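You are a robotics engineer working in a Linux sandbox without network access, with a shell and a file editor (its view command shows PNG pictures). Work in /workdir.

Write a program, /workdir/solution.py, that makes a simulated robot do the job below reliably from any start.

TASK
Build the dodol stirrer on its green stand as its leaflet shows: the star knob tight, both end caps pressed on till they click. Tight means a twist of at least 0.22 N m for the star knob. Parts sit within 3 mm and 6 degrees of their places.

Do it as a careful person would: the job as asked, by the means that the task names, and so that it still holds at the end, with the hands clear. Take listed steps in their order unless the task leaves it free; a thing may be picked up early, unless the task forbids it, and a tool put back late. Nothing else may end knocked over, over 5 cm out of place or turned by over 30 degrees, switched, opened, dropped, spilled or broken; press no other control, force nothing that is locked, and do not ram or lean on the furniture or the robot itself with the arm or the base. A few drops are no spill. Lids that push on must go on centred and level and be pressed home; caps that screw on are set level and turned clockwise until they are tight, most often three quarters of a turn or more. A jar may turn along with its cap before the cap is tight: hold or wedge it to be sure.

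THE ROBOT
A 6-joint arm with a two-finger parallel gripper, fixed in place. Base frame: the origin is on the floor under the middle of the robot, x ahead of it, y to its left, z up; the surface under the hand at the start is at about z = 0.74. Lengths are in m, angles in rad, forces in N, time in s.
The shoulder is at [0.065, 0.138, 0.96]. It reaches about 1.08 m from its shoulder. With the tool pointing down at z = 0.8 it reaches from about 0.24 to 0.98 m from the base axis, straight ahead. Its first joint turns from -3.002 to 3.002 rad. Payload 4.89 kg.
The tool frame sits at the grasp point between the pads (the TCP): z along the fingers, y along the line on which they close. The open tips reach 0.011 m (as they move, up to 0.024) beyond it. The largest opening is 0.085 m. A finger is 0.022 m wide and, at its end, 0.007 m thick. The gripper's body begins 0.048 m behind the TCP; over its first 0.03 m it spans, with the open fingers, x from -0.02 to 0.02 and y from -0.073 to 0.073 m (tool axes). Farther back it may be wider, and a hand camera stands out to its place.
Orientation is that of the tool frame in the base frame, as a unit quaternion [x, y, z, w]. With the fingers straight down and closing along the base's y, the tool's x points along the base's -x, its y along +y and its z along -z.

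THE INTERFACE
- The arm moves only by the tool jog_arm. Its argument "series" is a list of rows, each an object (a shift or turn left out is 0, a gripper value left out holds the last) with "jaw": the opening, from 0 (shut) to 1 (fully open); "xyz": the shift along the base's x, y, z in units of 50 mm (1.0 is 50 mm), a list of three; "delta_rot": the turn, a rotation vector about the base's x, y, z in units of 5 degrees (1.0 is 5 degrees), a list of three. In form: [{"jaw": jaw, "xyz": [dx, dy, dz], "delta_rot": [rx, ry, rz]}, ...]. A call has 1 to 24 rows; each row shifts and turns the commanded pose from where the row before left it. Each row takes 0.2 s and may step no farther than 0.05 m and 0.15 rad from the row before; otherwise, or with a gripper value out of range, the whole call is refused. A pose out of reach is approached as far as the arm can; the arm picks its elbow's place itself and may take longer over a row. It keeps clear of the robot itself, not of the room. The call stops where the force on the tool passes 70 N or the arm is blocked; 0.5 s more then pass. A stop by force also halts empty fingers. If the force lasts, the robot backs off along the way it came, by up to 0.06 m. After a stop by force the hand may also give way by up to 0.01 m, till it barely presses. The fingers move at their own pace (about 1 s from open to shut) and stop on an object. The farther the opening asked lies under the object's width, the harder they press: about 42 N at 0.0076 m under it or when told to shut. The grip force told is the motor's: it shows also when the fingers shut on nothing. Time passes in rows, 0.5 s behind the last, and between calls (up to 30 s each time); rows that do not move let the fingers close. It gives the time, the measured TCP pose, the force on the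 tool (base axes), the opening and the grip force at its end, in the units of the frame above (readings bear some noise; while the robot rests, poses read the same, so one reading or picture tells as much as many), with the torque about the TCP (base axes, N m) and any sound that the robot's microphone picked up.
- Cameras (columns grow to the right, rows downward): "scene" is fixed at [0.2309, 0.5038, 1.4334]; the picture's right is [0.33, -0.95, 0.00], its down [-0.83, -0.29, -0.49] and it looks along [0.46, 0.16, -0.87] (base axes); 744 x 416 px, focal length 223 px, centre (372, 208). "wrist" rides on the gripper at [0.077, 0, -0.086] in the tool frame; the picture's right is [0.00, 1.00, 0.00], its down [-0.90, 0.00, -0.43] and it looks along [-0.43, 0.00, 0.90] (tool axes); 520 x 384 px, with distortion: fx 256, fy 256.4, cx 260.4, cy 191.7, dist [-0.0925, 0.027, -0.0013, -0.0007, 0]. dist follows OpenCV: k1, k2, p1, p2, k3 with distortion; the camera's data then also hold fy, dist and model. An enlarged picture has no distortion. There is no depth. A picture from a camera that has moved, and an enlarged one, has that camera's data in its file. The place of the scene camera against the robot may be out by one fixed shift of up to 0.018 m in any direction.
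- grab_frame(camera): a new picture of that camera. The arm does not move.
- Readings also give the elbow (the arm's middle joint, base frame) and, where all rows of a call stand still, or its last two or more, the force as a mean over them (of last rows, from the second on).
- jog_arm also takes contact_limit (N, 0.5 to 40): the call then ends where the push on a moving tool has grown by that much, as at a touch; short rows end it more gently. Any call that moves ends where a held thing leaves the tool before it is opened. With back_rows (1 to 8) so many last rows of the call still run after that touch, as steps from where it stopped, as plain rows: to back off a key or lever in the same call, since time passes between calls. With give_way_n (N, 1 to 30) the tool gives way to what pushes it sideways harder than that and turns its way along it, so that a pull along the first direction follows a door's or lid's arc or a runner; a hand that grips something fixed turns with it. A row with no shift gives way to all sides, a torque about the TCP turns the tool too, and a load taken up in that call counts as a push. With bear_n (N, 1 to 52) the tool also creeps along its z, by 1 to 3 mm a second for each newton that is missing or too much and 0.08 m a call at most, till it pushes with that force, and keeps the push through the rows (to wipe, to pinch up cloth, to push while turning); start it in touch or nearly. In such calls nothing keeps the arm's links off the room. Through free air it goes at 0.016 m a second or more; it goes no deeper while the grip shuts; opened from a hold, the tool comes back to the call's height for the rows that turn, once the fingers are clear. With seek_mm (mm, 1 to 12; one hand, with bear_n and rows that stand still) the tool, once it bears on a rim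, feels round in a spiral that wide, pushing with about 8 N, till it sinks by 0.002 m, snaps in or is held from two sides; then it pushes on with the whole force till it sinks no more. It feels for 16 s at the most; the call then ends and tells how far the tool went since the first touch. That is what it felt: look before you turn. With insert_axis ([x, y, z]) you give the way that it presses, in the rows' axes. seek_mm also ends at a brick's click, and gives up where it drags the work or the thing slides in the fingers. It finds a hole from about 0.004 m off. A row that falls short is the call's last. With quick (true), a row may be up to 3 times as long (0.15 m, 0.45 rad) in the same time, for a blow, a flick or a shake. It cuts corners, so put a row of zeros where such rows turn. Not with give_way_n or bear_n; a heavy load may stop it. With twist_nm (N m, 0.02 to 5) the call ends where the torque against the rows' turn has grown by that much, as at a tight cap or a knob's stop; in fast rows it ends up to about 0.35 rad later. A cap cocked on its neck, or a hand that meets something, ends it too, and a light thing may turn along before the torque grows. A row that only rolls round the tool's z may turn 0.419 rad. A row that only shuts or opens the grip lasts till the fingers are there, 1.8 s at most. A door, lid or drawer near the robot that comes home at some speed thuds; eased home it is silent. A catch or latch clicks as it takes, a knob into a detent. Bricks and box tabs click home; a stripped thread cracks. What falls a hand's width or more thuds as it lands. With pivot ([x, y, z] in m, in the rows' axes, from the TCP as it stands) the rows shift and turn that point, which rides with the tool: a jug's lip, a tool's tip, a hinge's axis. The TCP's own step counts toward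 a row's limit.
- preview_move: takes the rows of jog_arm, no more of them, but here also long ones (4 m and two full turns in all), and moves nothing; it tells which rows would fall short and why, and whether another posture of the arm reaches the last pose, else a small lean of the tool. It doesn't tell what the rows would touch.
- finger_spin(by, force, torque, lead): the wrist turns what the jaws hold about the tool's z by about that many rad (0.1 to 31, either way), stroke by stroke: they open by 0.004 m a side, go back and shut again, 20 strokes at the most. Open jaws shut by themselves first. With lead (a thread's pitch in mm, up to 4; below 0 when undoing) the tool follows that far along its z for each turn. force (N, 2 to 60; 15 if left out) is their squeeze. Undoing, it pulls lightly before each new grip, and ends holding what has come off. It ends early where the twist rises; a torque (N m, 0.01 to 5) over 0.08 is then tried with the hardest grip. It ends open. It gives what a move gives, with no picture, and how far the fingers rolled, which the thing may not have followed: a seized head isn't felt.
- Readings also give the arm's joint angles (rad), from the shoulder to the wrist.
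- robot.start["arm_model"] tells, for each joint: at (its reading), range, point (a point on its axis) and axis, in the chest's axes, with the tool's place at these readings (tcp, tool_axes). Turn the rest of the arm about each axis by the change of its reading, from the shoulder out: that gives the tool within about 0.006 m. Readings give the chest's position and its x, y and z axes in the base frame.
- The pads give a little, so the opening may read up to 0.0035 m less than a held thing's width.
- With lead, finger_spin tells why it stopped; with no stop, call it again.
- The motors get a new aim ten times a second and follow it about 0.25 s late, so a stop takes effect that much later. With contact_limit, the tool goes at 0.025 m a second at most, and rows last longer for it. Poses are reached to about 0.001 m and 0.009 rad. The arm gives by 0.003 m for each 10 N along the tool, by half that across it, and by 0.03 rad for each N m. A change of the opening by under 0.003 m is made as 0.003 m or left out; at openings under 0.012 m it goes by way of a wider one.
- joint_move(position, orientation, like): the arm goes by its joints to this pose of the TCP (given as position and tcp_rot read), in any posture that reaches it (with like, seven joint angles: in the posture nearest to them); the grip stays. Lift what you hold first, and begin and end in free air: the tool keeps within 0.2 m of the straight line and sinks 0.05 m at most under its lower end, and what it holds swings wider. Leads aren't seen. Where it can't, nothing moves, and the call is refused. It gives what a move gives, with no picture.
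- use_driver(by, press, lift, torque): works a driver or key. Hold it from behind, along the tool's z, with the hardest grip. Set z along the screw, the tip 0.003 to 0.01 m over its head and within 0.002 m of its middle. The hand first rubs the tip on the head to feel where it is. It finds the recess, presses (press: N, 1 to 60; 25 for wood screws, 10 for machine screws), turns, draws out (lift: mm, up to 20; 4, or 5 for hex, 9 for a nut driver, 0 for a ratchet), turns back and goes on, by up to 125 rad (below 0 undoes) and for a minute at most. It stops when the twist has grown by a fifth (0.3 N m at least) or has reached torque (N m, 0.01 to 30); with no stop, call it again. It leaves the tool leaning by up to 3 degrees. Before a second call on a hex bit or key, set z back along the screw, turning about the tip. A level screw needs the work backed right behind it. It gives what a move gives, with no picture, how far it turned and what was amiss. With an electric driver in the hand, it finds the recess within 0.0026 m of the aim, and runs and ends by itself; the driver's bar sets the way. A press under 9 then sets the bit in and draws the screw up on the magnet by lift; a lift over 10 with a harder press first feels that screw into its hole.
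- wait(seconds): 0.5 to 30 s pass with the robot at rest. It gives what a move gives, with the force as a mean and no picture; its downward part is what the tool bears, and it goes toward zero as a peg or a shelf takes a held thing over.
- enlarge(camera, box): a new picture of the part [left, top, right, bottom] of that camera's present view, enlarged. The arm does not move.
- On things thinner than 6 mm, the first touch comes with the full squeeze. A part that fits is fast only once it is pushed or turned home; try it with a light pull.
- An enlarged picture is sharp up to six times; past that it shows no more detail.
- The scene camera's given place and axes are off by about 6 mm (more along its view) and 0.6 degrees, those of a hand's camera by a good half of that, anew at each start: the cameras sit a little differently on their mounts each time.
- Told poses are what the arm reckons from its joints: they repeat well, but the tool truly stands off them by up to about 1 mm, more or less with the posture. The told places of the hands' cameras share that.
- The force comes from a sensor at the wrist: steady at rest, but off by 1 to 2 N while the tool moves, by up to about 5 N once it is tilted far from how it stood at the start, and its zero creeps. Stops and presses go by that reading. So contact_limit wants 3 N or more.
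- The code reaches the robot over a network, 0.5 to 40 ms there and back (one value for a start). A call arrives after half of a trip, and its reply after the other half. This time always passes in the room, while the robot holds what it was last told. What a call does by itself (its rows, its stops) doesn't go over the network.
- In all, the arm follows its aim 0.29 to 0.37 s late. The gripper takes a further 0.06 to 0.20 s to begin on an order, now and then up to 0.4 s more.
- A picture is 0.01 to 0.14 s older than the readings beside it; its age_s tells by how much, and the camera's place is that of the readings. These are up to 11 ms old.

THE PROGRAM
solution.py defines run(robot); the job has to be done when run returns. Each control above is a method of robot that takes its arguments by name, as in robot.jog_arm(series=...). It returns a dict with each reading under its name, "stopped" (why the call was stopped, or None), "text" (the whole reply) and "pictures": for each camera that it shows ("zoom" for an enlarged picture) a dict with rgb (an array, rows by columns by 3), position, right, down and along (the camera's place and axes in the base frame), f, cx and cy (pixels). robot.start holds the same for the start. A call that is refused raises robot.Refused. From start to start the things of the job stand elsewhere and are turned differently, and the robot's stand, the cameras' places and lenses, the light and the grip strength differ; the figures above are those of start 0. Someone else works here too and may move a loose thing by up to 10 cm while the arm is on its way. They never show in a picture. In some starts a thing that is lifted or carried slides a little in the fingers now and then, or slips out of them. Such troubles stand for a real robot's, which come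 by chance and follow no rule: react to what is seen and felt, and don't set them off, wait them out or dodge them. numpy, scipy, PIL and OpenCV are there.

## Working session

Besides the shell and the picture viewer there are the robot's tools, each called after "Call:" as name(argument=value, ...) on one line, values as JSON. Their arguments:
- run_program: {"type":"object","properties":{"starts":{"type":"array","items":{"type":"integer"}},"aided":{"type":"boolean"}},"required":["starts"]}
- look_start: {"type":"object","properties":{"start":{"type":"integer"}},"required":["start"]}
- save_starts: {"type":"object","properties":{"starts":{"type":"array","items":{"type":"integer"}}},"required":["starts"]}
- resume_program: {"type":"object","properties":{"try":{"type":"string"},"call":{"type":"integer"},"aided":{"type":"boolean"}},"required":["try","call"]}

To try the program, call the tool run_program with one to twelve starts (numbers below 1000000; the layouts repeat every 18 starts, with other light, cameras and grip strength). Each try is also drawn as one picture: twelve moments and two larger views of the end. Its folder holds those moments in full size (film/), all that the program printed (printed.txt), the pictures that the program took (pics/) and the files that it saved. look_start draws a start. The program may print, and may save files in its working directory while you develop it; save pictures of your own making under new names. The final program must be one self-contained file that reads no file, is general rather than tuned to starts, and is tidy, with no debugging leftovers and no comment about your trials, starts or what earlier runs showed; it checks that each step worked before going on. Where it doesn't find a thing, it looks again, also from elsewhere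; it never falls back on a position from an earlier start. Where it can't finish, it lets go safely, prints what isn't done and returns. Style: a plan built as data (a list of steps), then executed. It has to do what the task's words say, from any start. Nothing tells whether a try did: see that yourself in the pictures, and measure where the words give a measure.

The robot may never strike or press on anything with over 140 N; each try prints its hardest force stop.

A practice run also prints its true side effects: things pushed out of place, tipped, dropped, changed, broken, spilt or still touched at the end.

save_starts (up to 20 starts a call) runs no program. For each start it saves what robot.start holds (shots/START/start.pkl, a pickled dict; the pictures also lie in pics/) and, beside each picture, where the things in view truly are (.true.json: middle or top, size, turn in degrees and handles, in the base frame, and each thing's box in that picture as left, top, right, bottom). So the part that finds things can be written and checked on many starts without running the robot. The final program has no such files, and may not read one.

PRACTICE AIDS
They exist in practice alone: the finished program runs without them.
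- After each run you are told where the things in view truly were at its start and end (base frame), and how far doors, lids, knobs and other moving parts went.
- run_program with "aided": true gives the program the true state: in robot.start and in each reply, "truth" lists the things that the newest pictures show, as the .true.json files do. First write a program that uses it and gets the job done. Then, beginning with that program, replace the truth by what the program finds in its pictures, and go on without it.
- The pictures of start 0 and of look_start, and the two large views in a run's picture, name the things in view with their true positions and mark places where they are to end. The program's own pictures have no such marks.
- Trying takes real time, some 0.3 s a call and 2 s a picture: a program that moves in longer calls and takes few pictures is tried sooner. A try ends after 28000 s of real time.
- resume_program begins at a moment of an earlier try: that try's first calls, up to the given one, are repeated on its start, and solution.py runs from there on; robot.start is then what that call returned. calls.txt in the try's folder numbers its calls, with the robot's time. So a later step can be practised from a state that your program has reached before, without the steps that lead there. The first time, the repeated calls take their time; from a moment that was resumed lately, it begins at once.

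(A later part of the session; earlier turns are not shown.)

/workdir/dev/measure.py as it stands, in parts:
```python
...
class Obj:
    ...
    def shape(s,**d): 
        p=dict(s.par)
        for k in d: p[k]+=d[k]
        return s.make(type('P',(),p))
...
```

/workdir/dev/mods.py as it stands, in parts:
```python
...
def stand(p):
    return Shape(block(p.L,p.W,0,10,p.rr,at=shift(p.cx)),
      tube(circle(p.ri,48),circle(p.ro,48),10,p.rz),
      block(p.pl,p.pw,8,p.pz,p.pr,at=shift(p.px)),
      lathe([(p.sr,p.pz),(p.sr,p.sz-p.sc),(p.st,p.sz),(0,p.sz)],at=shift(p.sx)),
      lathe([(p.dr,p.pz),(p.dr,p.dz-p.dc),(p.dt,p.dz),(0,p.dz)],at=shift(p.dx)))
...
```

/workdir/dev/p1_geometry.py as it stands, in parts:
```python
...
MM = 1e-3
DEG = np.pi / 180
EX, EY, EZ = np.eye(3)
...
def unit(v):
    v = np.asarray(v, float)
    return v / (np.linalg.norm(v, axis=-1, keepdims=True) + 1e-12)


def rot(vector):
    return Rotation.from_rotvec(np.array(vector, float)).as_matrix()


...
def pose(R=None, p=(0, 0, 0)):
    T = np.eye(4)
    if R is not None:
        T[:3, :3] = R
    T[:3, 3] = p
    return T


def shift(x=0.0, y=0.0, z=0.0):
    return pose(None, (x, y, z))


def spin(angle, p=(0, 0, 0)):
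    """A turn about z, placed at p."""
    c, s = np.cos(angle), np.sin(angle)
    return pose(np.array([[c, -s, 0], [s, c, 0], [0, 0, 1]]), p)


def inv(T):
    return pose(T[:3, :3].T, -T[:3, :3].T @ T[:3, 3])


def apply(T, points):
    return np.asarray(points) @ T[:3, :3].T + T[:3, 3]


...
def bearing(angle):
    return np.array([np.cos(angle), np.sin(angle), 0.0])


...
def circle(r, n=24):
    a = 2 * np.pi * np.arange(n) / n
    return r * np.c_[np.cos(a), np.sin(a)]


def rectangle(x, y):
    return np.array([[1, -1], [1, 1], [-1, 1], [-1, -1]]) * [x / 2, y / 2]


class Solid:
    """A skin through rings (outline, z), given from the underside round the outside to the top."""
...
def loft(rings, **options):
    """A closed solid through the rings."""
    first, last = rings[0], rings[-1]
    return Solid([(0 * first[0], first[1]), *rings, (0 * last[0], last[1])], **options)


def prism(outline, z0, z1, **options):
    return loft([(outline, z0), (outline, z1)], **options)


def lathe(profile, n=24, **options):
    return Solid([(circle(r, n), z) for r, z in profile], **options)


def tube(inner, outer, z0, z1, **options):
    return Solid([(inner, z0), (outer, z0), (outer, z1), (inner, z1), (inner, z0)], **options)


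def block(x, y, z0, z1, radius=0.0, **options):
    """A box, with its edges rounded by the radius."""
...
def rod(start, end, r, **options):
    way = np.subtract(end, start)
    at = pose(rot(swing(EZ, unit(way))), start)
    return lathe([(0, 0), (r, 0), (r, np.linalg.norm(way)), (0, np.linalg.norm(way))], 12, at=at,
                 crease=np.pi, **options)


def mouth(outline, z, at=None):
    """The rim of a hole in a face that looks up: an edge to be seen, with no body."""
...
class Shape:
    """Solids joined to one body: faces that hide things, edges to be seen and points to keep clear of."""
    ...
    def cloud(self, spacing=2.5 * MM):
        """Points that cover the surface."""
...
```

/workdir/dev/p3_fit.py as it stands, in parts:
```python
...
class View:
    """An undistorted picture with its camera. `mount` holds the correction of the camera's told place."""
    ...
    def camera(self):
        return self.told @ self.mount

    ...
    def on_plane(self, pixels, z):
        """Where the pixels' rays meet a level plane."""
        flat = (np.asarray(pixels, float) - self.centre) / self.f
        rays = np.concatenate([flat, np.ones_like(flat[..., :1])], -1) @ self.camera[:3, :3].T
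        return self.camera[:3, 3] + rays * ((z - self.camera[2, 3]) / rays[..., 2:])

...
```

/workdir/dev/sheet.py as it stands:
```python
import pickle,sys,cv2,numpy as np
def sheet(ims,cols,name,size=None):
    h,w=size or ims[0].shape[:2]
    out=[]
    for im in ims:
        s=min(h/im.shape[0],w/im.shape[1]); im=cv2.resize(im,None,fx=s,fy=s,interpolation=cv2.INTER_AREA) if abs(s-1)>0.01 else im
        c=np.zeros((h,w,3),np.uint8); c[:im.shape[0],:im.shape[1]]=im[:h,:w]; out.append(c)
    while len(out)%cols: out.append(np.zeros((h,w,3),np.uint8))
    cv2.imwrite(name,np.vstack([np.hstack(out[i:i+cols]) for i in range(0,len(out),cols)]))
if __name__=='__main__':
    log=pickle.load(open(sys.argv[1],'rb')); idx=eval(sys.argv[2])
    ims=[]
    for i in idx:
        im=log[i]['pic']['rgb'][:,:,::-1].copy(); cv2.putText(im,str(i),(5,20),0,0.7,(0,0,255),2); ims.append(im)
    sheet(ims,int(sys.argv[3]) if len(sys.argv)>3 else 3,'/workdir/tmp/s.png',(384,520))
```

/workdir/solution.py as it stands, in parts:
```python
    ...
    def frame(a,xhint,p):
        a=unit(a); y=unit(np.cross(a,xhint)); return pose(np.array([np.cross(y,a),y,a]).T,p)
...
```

View /workdir/tmp/s.png

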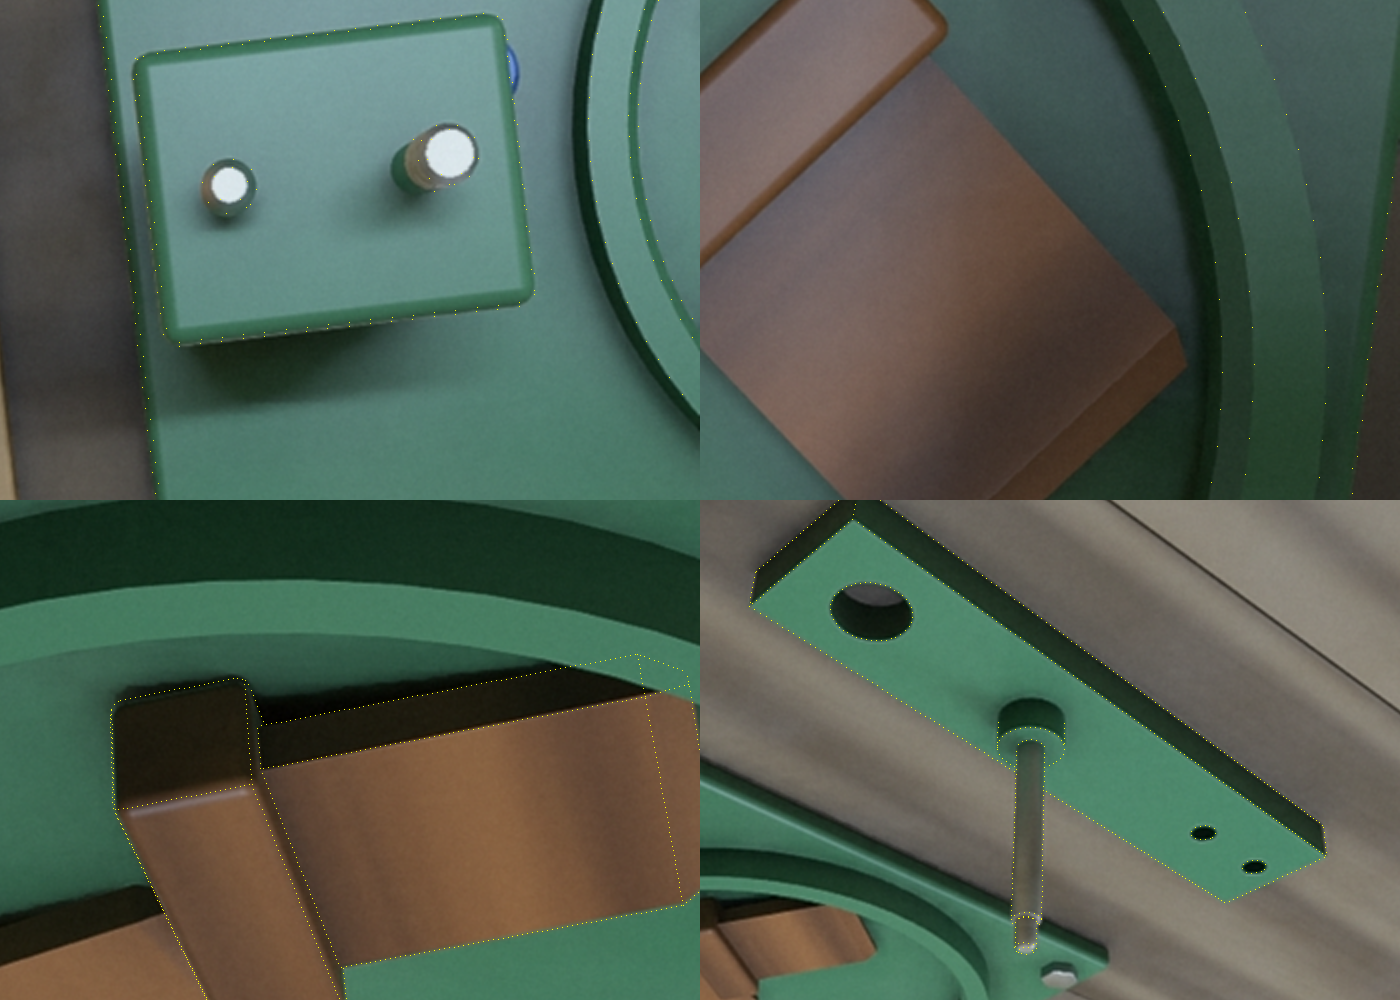

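View /workdir/tmp/s1.png

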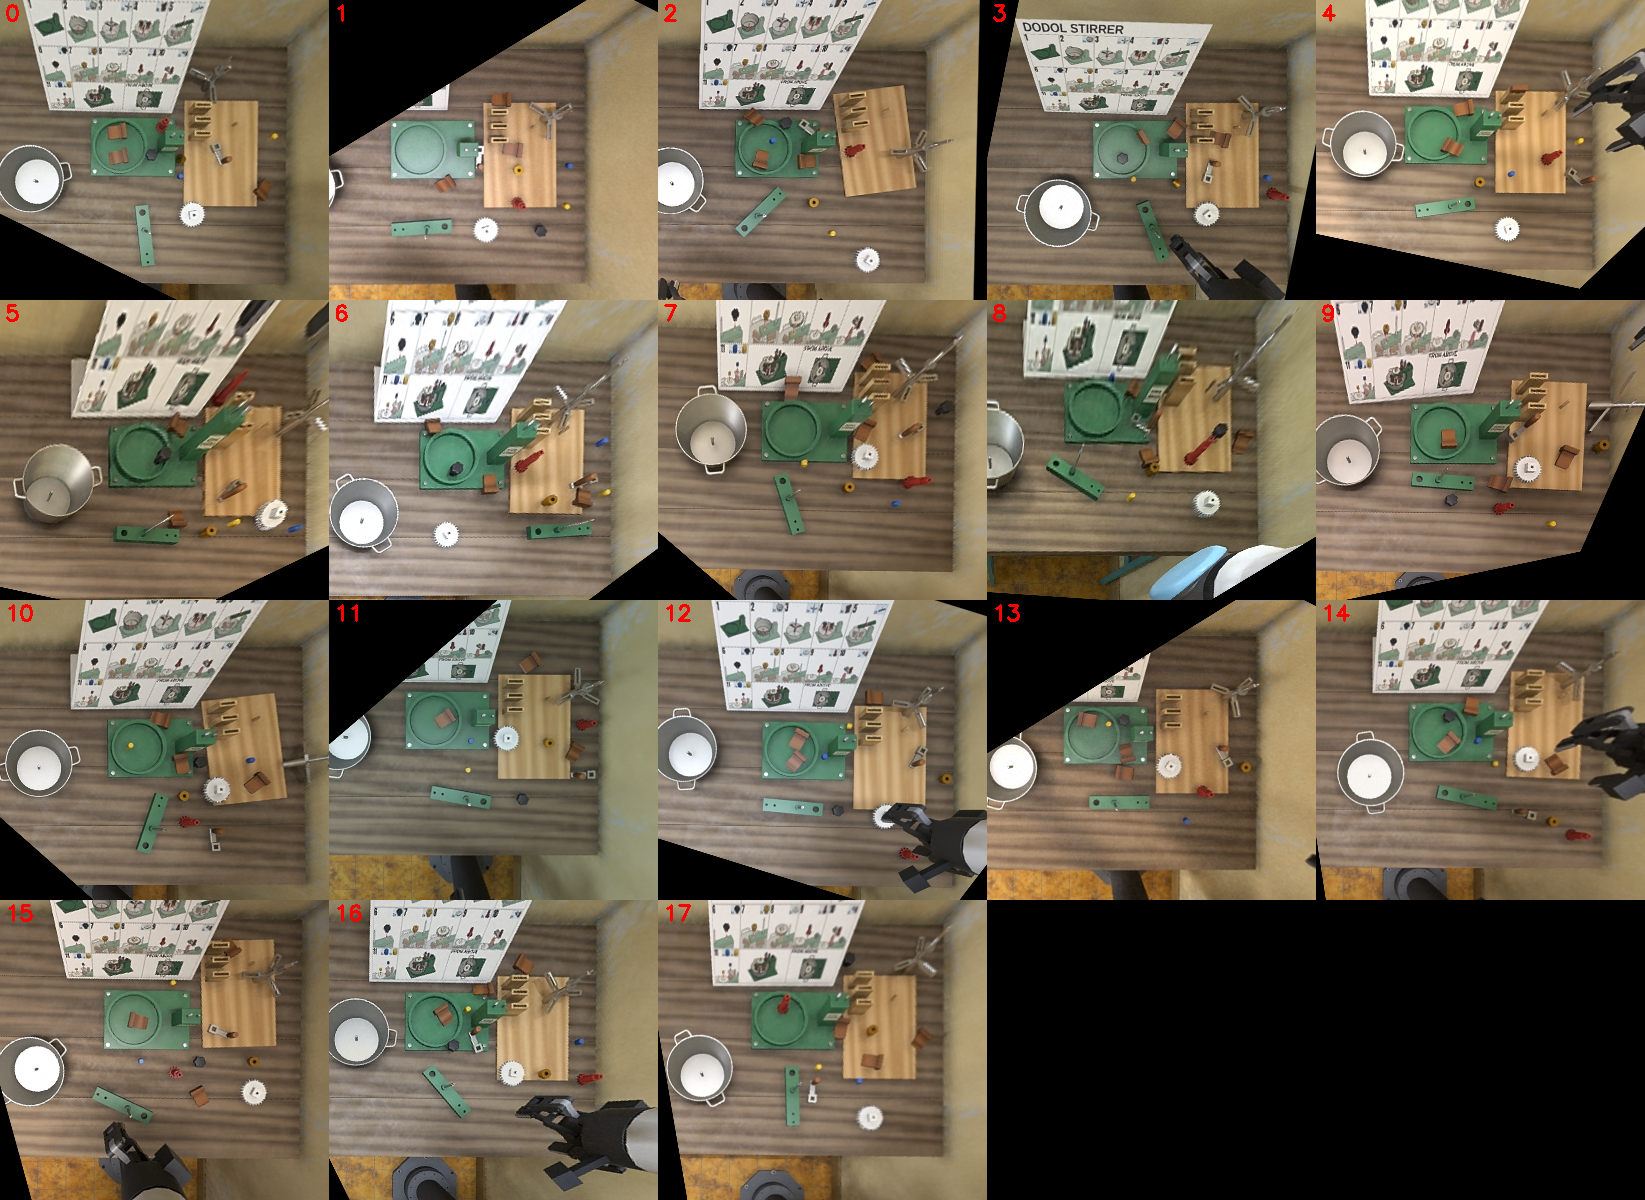

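```bash
cd /workdir/dev
cat > p2_parts.py <<'E'
from p1_geometry import *  # DEV


# ---------------------------------------------------------------- the things of the job (sizes in mm)
# Every frame has its origin on the underside, on the axis about which the thing is fitted, and z up.

TABLE_Z = 0.74
AXLE_X, STUD_X, DOWEL_X = 60.8, 142.0, 170.0
SLOT_X = 48.2
HOLDERS = [shift(-85 * MM, y * MM, 10 * MM) for y in (140, 95, 50)]


class Kind:
    """A type of thing: its shape, the colour of its painted solids and how often it repeats about z (0: round)."""

    def __init__(self, name, colour, fold, painted, bare=(), weight_at=None):
        self.name, self.colour, self.fold = name, colour, fold
        self.shape = Shape(*painted, *bare)
        paint = Shape(*painted)
        spots = paint.cloud(paint.radius / 7)
        inner = paint.faces[np.argsort(-np.linalg.norm(np.ptp(paint.faces, axis=1), axis=1))[:20]].mean(1)
        self.spots = np.concatenate([spots[::len(spots) // 140 + 1], inner])
        self.weight_at = np.array(weight_at) * MM if weight_at else self.shape.middle * EZ
        self.pinches = []


def cogs(count, root, waist, tip, widths):
    flank = np.c_[[root, waist, tip], np.array(widths) / 2]
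    tooth = np.r_[flank * [1, -1], flank[::-1]]
    return np.concatenate([tooth @ spin(2 * np.pi * k / count)[:2, :2].T for k in range(count)])


def star(r):
    return (r + 1.6 * np.cos(np.pi * np.arange(36) / 3))[:, None] * circle(1, 36)


def make_stand():
    bolts = [prism(circle(7.5, 6), 10, 15, at=shift(45 + x, y), seen=False) for x, y in rectangle(262, 172)]
    return Kind('stand', 'green', 1, [
        block(290, 200, 0, 10, 2.5, at=shift(45)),
        lathe([(92.1, 10), (92.1, 21.8), (83.7, 21.8), (80.7, 18.7), (80.7, 10)], 48),
        block(56, 44, 7, 104, 2.5, at=shift(154))], [
        lathe([(4, 104), (4, 129.3), (3, 130.5), (0, 130.5)], at=shift(STUD_X)),
        lathe([(3.8, 104), (3.8, 115.2), (2.4, 117.2), (0, 117.2)], at=shift(DOWEL_X)), *bolts])


def make_board():
    holders = [tube(rectangle(45, 8), rectangle(54.6, 17.6), 8, 58, at=shift(*H[:2, 3] / MM)) for H in HOLDERS]
    peg = lathe([(4.8, 8), (4.8, 32), (3, 34), (0, 34)], 12, at=shift(40, 95))
    return Kind('parts board', 'wood', 1, [block(250, 360, 0, 8)], [*holders, peg])


def make_leaflet():
    lean = pose(rot([-15 * DEG, 0, 0]))
    return Kind('leaflet', 'white', 1, [block(420, 2, 0, 320, at=lean)], [block(420, 200, 0, 1, at=shift(0, 100), seen=False)])


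def make_pan():
    bends = [(-28, 99, 63), (-23.5, 131, 62), (23.5, 131, 62), (28, 99, 63)]
    handles = [rod(np.multiply(a, side), np.multiply(b, side), 3.5)
               for side in ([1, 1, 1], [1, -1, 1]) for a, b in zip(bends, bends[1:])]
    bowl = lathe([(0, 0), (78, 0), (79.8, 2), (79.8, 7), (104.1, 72), (101.1, 72), (76.1, 4.5), (0, 4.5)], 48, crease=50 * DEG)
    return Kind('pan', 'steel', 2, [bowl], [lathe([(5, 4.5), (5, 31.5), (2.8, 33.7), (0, 33.7)]), *handles])


def make_shaft():
    solids = [lathe([(5.3, 30), (5.3, 2), (7.3, 0), (11, 0), (11, 48.2), (6, 48.2), (6, 84.2), (15, 84.2), (15, 88.2),
                     (6, 88.2), (6, 114), (0, 114)], 16),
              loft([(rectangle(8.4, 8.4), 114), (rectangle(8.4, 8.4), 134.5), (rectangle(6.5, 6.5), 136.2)]),
              lathe([(2.9, 136.2), (2.9, 145), (1.9, 146), (0, 146)], 16)]
    for k in range(3):
        spoke, rim = spin(k * 120 * DEG), rectangle(54.3, 18.3)
        solids += [Solid([(rectangle(44, 7.5), 42.2), (rim, 42.2), (rim, 48.2), (rectangle(46.2, 10), 48.2),
                          (rectangle(44, 7.5), 42.2)], at=spoke @ shift(SLOT_X)),
                   block(12, 12, 42.2, 48.2, at=spoke @ shift(15))]
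    return Kind('paddle shaft', 'steel', 3, solids, weight_at=(0, 0, 55))


def make_paddle():
    blade = loft([(rectangle(38, 2), 0), (rectangle(42, 6), 5), (rectangle(42, 6), 48)], crease=15 * DEG)
    return Kind('paddle', 'brown', 2, [blade, block(50, 16, 48, 64, 1.5)], weight_at=(0, 0, 41))


def make_arm():
    return Kind('gear arm', 'green', 1, [
        block(206, 44, 0, 13, at=shift(79)), lathe([(9.8, 13), (9.8, 24), (0, 24)], at=shift(AXLE_X))], [
        mouth(circle(11), 13), mouth(circle(4.15), 13, at=shift(STUD_X)), mouth(circle(4.15), 13, at=shift(DOWEL_X)),
        lathe([(4, 24), (4, 82), (2.9, 83), (2.9, 91), (1.9, 92), (0, 92)], 16, at=shift(AXLE_X))], weight_at=(78, 0, 9))


def make_knob():
    head = loft([(star(18.3), 14.5), (star(18.3), 24.2), (star(17.5), 26.2), (star(15.5), 27)], crease=50 * DEG)
    return Kind('star knob', 'black', 6, [lathe([(4.4, 12), (4.4, 0), (10, 0), (10, 14.5)]), head], weight_at=(0, 0, 17))


def make_bush():
    profile = [(6.3, 1.3), (7.5, 0), (9, 0), (10.5, 1.5), (10.5, 13), (16, 13), (16, 23), (6.3, 23), (6.3, 1.3)]
    return Kind('brass bush', 'brass', 0, [lathe(profile)], weight_at=(0, 0, 14.5))


def make_large_gear():
    return Kind('large gear', 'white', 4, [
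        prism(cogs(28, 38.2, 42, 44.6, (4.8, 3.8, 1.5)), 0, 8.2), lathe([(38.4, 8.2), (38.4, 10), (0, 10)], 48),
        tube(rectangle(8.8, 8.8), rectangle(26.9, 26.9), 10, 22)], weight_at=(0, 0, 6))


def make_small_gear():
    return Kind('small gear', 'red', 4, [
        prism(cogs(12, 14.2, 18, 20.7, (3.85, 3.8, 1.45)), 1.5, 10), lathe([(5.5, 1.5), (5.5, 0), (14.2, 0), (14.2, 1.5)]),
        lathe([(12, 10), (12, 44.2), (0, 44.2)]), block(14.1, 14.1, 44.2, 58)], [mouth(circle(4.5), 58)], weight_at=(0, 0, 21))


def make_crank():
    grip = lathe([(7.4, 7.5), (9.2, 19), (10.4, 35.5), (9.1, 46.3), (6.8, 48), (0, 48)], 16, at=shift(54.2), crease=80 * DEG)
    return Kind('crank', 'brown', 1, [grip], [
        tube(rectangle(14.5, 14.5), rectangle(26.9, 26.9), 0, 13.6), block(52, 17.8, 0, 7.5, 1.5, at=shift(38))], weight_at=(27, 0, 9))


def make_cap(colour):
    profile = [(0, 10), (3, 10), (3, 1.2), (4.2, 0), (8.9, 0), (9, 13), (7.5, 16), (0, 16)]
    return Kind(colour + ' end cap', colour, 0, [lathe(profile, crease=35 * DEG)])


STAND, BOARD, LEAFLET, PAN, SHAFT, PADDLE = make_stand(), make_board(), make_leaflet(), make_pan(), make_shaft(), make_paddle()
ARM, KNOB, BUSH, LARGE, SMALL, CRANK = make_arm(), make_knob(), make_bush(), make_large_gear(), make_small_gear(), make_crank()
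YELLOW, BLUE = make_cap('yellow'), make_cap('blue')


# ---------------------------------------------------------------- the hand and the arm

FULL_OPENING = 85 * MM
CAMERA = pose(np.array([[0, 1, 0], [-0.9027, 0, -0.4303], [-0.4303, 0, 0.9027]]).T, (0.077, 0, -0.086))


def tip_reach(opening):
    """How far the fingertips stand beyond the TCP: they swing on links."""
    return np.sqrt((57.1 * MM) ** 2 - (opening / 2 - 5.1 * MM) ** 2) - 32 * MM


class Hand:
    """The gripper at one opening as boxes (pose, half sizes) in the tool frame."""
    _made = {}

    @classmethod
    def at(cls, opening):
        key = round(opening / MM)
        if key not in cls._made:
            cls._made[key] = cls(key)
        return cls._made[key]

    def __init__(self, opening):
        h, tip = opening / 2, tip_reach(opening * MM) / MM
        elbow = np.interp(opening, [0, 45, 85], [53, 59, 61]), np.interp(opening, [0, 45, 85], [-62, -75, -86])
        knuckle, heel = (h + 7.6, tip - 45.5), (h + 25.5, tip - 50.5)
        pad = self._box((-11, 11), (h, h + 7), (tip - 37.5, tip))
        finger = [self._box((-8, 8), (h + 6, h + 13.5), (tip - 41, tip - 6)), self._link(knuckle, heel, 6.5, 15),
                  self._link(heel, elbow, 7, 15), self._link((12.7, -77.5), knuckle, 6, 19.5), self._link((30, -84), elbow, 7, 7)]
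        body = [self._box((-18, 18), (-23, 23), (-70, -48)), self._box((-18, 18), (-41, 41), (-101, -66)),
                self._box((-56, -30), (-28, 28), (-120, -82)), self._box((36, 72), (-7, 7), (-126, -102)),
                (pose(CAMERA[:3, :3], (81, 0, -99)), np.full(3, 13.5))]
        body += [(spin(k * 45 * DEG, (0, 0, -160)), np.array([39, 17, 60])) for k in range(4)]
        mirror = spin(np.pi)
        self.pads = self._scaled([pad, (mirror @ pad[0], pad[1])])
        self.fingers = self._scaled(finger + [(mirror @ T, half) for T, half in finger])
        self.body = self._scaled(body)
        self.boxes = self.pads + self.fingers + self.body
        self.tip_points = self._skin(self.pads + [self.fingers[0], self.fingers[5]], 3.7 * MM, tip * MM - 24 * MM)
        self.back_points = np.r_[self._skin(self.pads + self.fingers, 9 * MM, -1, tip * MM - 22 * MM), self._skin(self.body, 14 * MM, -1)]
        self.faces = np.concatenate([apply(T, block(*2 * (half[:2] / MM + 0.7), -half[2] / MM - 0.7, half[2] / MM + 0.7).faces)
                                     for T, half in self.pads + self.fingers + self.body[:2]])

    @staticmethod
    def _box(*spans):
        return pose(None, np.mean(spans, 1)), np.ptp(spans, axis=1) / 2

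    @staticmethod
    def _link(a, b, radius, half_width):
        way = np.subtract(b, a)
        turn = rot([np.arctan2(way[1], way[0]), 0, 0])
        return pose(turn, (0, *np.add(a, b) / 2)), np.array([half_width, np.hypot(*way) / 2 + 0.8 * radius, radius])

    @staticmethod
    def _scaled(boxes):
        return [(pose(T[:3, :3], T[:3, 3] * MM), half * MM) for T, half in boxes]

    @staticmethod
    def _skin(boxes, spacing, z_from, z_to=1.0):
        points = []
        for T, half in boxes:
            grid = np.stack(np.meshgrid(*(np.linspace(-s, s, int(2 * s / spacing) + 2) for s in half)), -1).reshape(-1, 3)
            points.append(apply(T, grid[(np.abs(grid) > half - 1e-9).any(1)]))
        points = np.concatenate(points)
        return points[(points[:, 2] >= z_from) & (points[:, 2] <= z_to)]

    @staticmethod
    def distance(points, boxes):
        """The least distance of the points, given in the tool frame, from the boxes."""
        gaps = (np.abs(apply(inv(T), points)) - half for T, half in boxes)
        return min(np.linalg.norm(np.maximum(gap, 0), axis=1).min() for gap in gaps)


class Arm:
    """Kinematics of the arm in its elbow-up posture; the lengths come from the robot's own model."""

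    def __init__(self, start):
        model = start['arm_model']
        points, axes = np.array(model['point']), np.array(model['axis'])
        self.limits = np.delete(np.array(model['range']), 2, 0)
        self.base = points[0] + start['chest position']
        flat = lambda v: np.linalg.norm(v - (v @ axes[1]) * axes[1])
        self.upper, self.fore = flat(points[3] - points[1]), flat(points[4] - points[3])
        self.side = (points[5] - points[0]) @ axes[1]
        self.wrist = -(points[6] - points[5]) @ axes[5]
        self.tool = (np.array(model['tcp']) - points[5]) @ axes[6]

    def joints(self, T, margin=0.06):
        """Joint angles for a tool pose, or None if it is out of easy reach."""
        axis = T[:3, 2]
        centre = T[:3, 3] - self.tool * axis - self.base
        radius = np.hypot(centre[0], centre[1])
        if radius < 0.22:
            return None
        q1 = np.arctan2(centre[1], centre[0]) - np.arcsin(self.side / radius)
        out, side = bearing(q1), bearing(q1 + np.pi / 2)
        if abs(axis @ side) > 0.94:
            return None
        link = unit(np.cross(axis, side))
        end = centre - self.wrist * link
        x, z = end @ out, end[2]
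        cosine = (x * x + z * z - self.upper ** 2 - self.fore ** 2) / (2 * self.upper * self.fore)
        if not -0.85 < cosine < np.cos(0.1 + 2 * margin):
            return None
        q3 = np.arccos(cosine)
        q2 = np.arctan2(x, z) - np.arctan2(self.fore * np.sin(q3), self.upper + self.fore * cosine)
        q4 = q2 + q3 - np.arctan2(-link[2], link @ out)
        q = np.array([q1, q2, q3, q4, np.arccos(axis @ side), np.arctan2(np.cross(T[:3, 0], link) @ axis, -link @ T[:3, 0])])
        within = (q > self.limits[:, 0] + margin).all() and (q < self.limits[:, 1] - margin).all()
        return q if within and q4 > -0.5 else None

    def chain(self, q):
        out, side = bearing(q[0]), bearing(q[0] + np.pi / 2)
        lean = lambda a: np.sin(a) * out + np.cos(a) * EZ
        elbow = self.base + self.upper * lean(q[1])
        end = elbow + self.fore * lean(q[1] + q[2])
        link = lean(q[1] + q[2] - q[3] + np.pi / 2)
        axis = np.cos(q[4]) * side - np.sin(q[4]) * np.cross(link, side)
        return side, elbow, end, link, axis

    def tool_pose(self, q):
        side, _, end, link, axis = self.chain(q)
        x = -np.cos(q[5]) * link - np.sin(q[5]) * np.cross(axis, link)
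        return pose(np.array([x, np.cross(axis, x), axis]).T, end + self.side * side + self.wrist * link + self.tool * axis)

    def balls(self, q):
        """Centres and radii of balls that wrap the links."""
        side, elbow, end, link, axis = self.chain(q)
        corner = end + self.side * side
        centre = corner + self.wrist * link
        runs = [(self.base + 0.138 * side, elbow + 0.138 * side, 0.056, 6), (elbow + 0.14 * side, elbow + 0.01 * side, 0.062, 3),
                (elbow + 0.007 * side, end + 0.007 * side, 0.043, 9), (end - 0.018 * side, corner, 0.043, 4),
                (corner - 0.015 * link, centre + 0.01 * link, 0.043, 4), (centre - 0.025 * axis, centre + 0.09 * axis, 0.043, 4)]
        return (np.concatenate([np.linspace(a, b, n) for a, b, _, n in runs]),
                np.concatenate([np.full(n, r) for _, _, r, n in runs]))
E
cat > t1.py <<'E'
from measure import *
import time; t=time.time()
from p2_parts import *
print(time.time()-t)
np.set_printoptions(suppress=True,precision=4)
s=pickle.load(open('/workdir/shots/12/start.pkl','rb')); a=Arm(s); print(a.__dict__)
for e in pickle.load(open('/workdir/runs/004_start12/log.pkl','rb'))[::9]:
    q=a.joints(e['T']); print(q-np.delete(e['q'],2), np.abs(a.tool_pose(q)-e['T']).max())
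h=Hand.at(0.04); print(len(h.tip_points),len(h.back_points),len(h.faces),[tip_reach(w) for w in (0,0.02,0.045,0.085)])
for k in (STAND,BOARD,PAN,SHAFT,PADDLE,ARM,KNOB,BUSH,LARGE,SMALL,CRANK,BLUE): print(k.name,len(k.shape.faces),len(k.shape.edges),len(k.spots))
# leaflet corners from two scene pictures
def corners(i,pts,z):
    s=pickle.load(open(f'/workdir/shots/{i}/start.pkl','rb')); v=View(s['pictures']['scene'],np.eye(4))
    b=v.on_plane(pts[:2],0.74); x=unit(b[1]-b[0]); L=pose(np.array([x,np.cross(EZ,x),EZ]).T,b.mean(0)); w=np.linalg.norm(b[1]-b[0])
    out=[]
    for p,sg in zip(pts[2:],(-1,1)):
        o=apply(inv(L),v.camera[:3,3]); d=apply(inv(L),v.on_plane(p,0.74))-o; out.append(o+d*(sg*w/2-o[0])/d[0])
    print(i,w,out)
corners(12,[(284,178),(447,135),(229,43),(450,-10)],0)
corners(4,[(318,196),(461,175),(296,81),(462,66)],0)
corners(0,[(272,249),(391,206),(217,160),(375,112)],0)
corners(2,[(236,268),(252,132),(67,267),(125,67)],0)
E
python3 t1.py
```

```text
0.2811126708984375
{'limits': array([[-2.9671,  2.9671],
       [-1.6581,  1.9548],
       [ 0.0349,  2.8623],
       [-1.1519,  4.7648],
       [-2.9671,  2.9671],
       [-3.0543,  3.0543]]), 'base': array([0.0599, 0.0001, 0.9601]), 'upper': np.float64(0.4250047143103749), 'fore': np.float64(0.3920580313893144), 'side': np.float64(0.13405294), 'wrist': np.float64(0.10000758000000001), 'tool': np.float64(0.24204293)}
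[-0.0005 -0.0014  0.0026  0.0012  0.0001  0.0004] 1.0946799022804043e-13
[-0.0009 -0.0015  0.0014  0.0021  0.0016 -0.0018] 9.092726571680032e-14
[-0.0009  0.0014 -0.0018 -0.0014  0.0011  0.0016] 9.703349235223868e-14
[-0.0005  0.0002  0.0008 -0.0003 -0.0006 -0.0024] 1.0064171718227044e-13
[-0.     -0.0008  0.0023  0.0015 -0.0013  0.0007] 9.847678228425139e-14
[ 0.0001  0.003  -0.0034 -0.004  -0.0007  0.0012] 7.849276784099857e-14
[ 0.0001  0.0007  0.0016 -0.0001  0.0004  0.001 ] 8.72635297355373e-14
474 1858 224 [np.float64(0.024871785623453047), np.float64(0.024889366317441083), np.float64(0.0223842808171626), np.float64(0.011146842294656976)]
stand 1008 744 146
parts board 172 132 112
pan 984 792 131
paddle shaft 584 448 108
paddle 168 152 148
gear arm 232 260 84
star knob 432 348 155
brass bush 384 312 145
large gear 848 624 155
small gear 520 396 140
crank 320 284 137
blue end cap 288 240 141
12 0.4262659560912957 [array([-0.2131,  0.1664,  0.2525]), array([0.2131, 0.1593, 0.2669])]
4 0.4291795113461346 [array([-0.2146,  0.1467,  0.2679]), array([0.2146, 0.1704, 0.2445])]
0 0.42132223094670795 [array([-0.2107,  0.1409,  0.2772]), array([0.2107, 0.1583, 0.2765])]
2 0.42433454839866686 [array([-0.2122, -0.0187,  0.4053]), array([0.2122, 0.1502, 0.2628])]
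```

```bash
cd /workdir; ls; ls dev; wc -l dev/*.py
```

```text
dev
pics
runs
shots
solution.py
start0
tmp
__pycache__
m1.py
m2.py
m3.py
m4.py
m5.py
m6.py
m7.py
measure.py
mods.py
p1_geometry.py
p2_parts.py
p3_fit.py
sheet.py
t1.py
xlib.py
   29 dev/m1.py
   22 dev/m2.py
   11 dev/m3.py
   18 dev/m4.py
   33 dev/m5.py
   20 dev/m6.py
    9 dev/m7.py
   63 dev/measure.py
   59 dev/mods.py
  203 dev/p1_geometry.py
  263 dev/p2_parts.py
  144 dev/p3_fit.py
   15 dev/sheet.py
   22 dev/t1.py
   64 dev/xlib.py
  975 total
```

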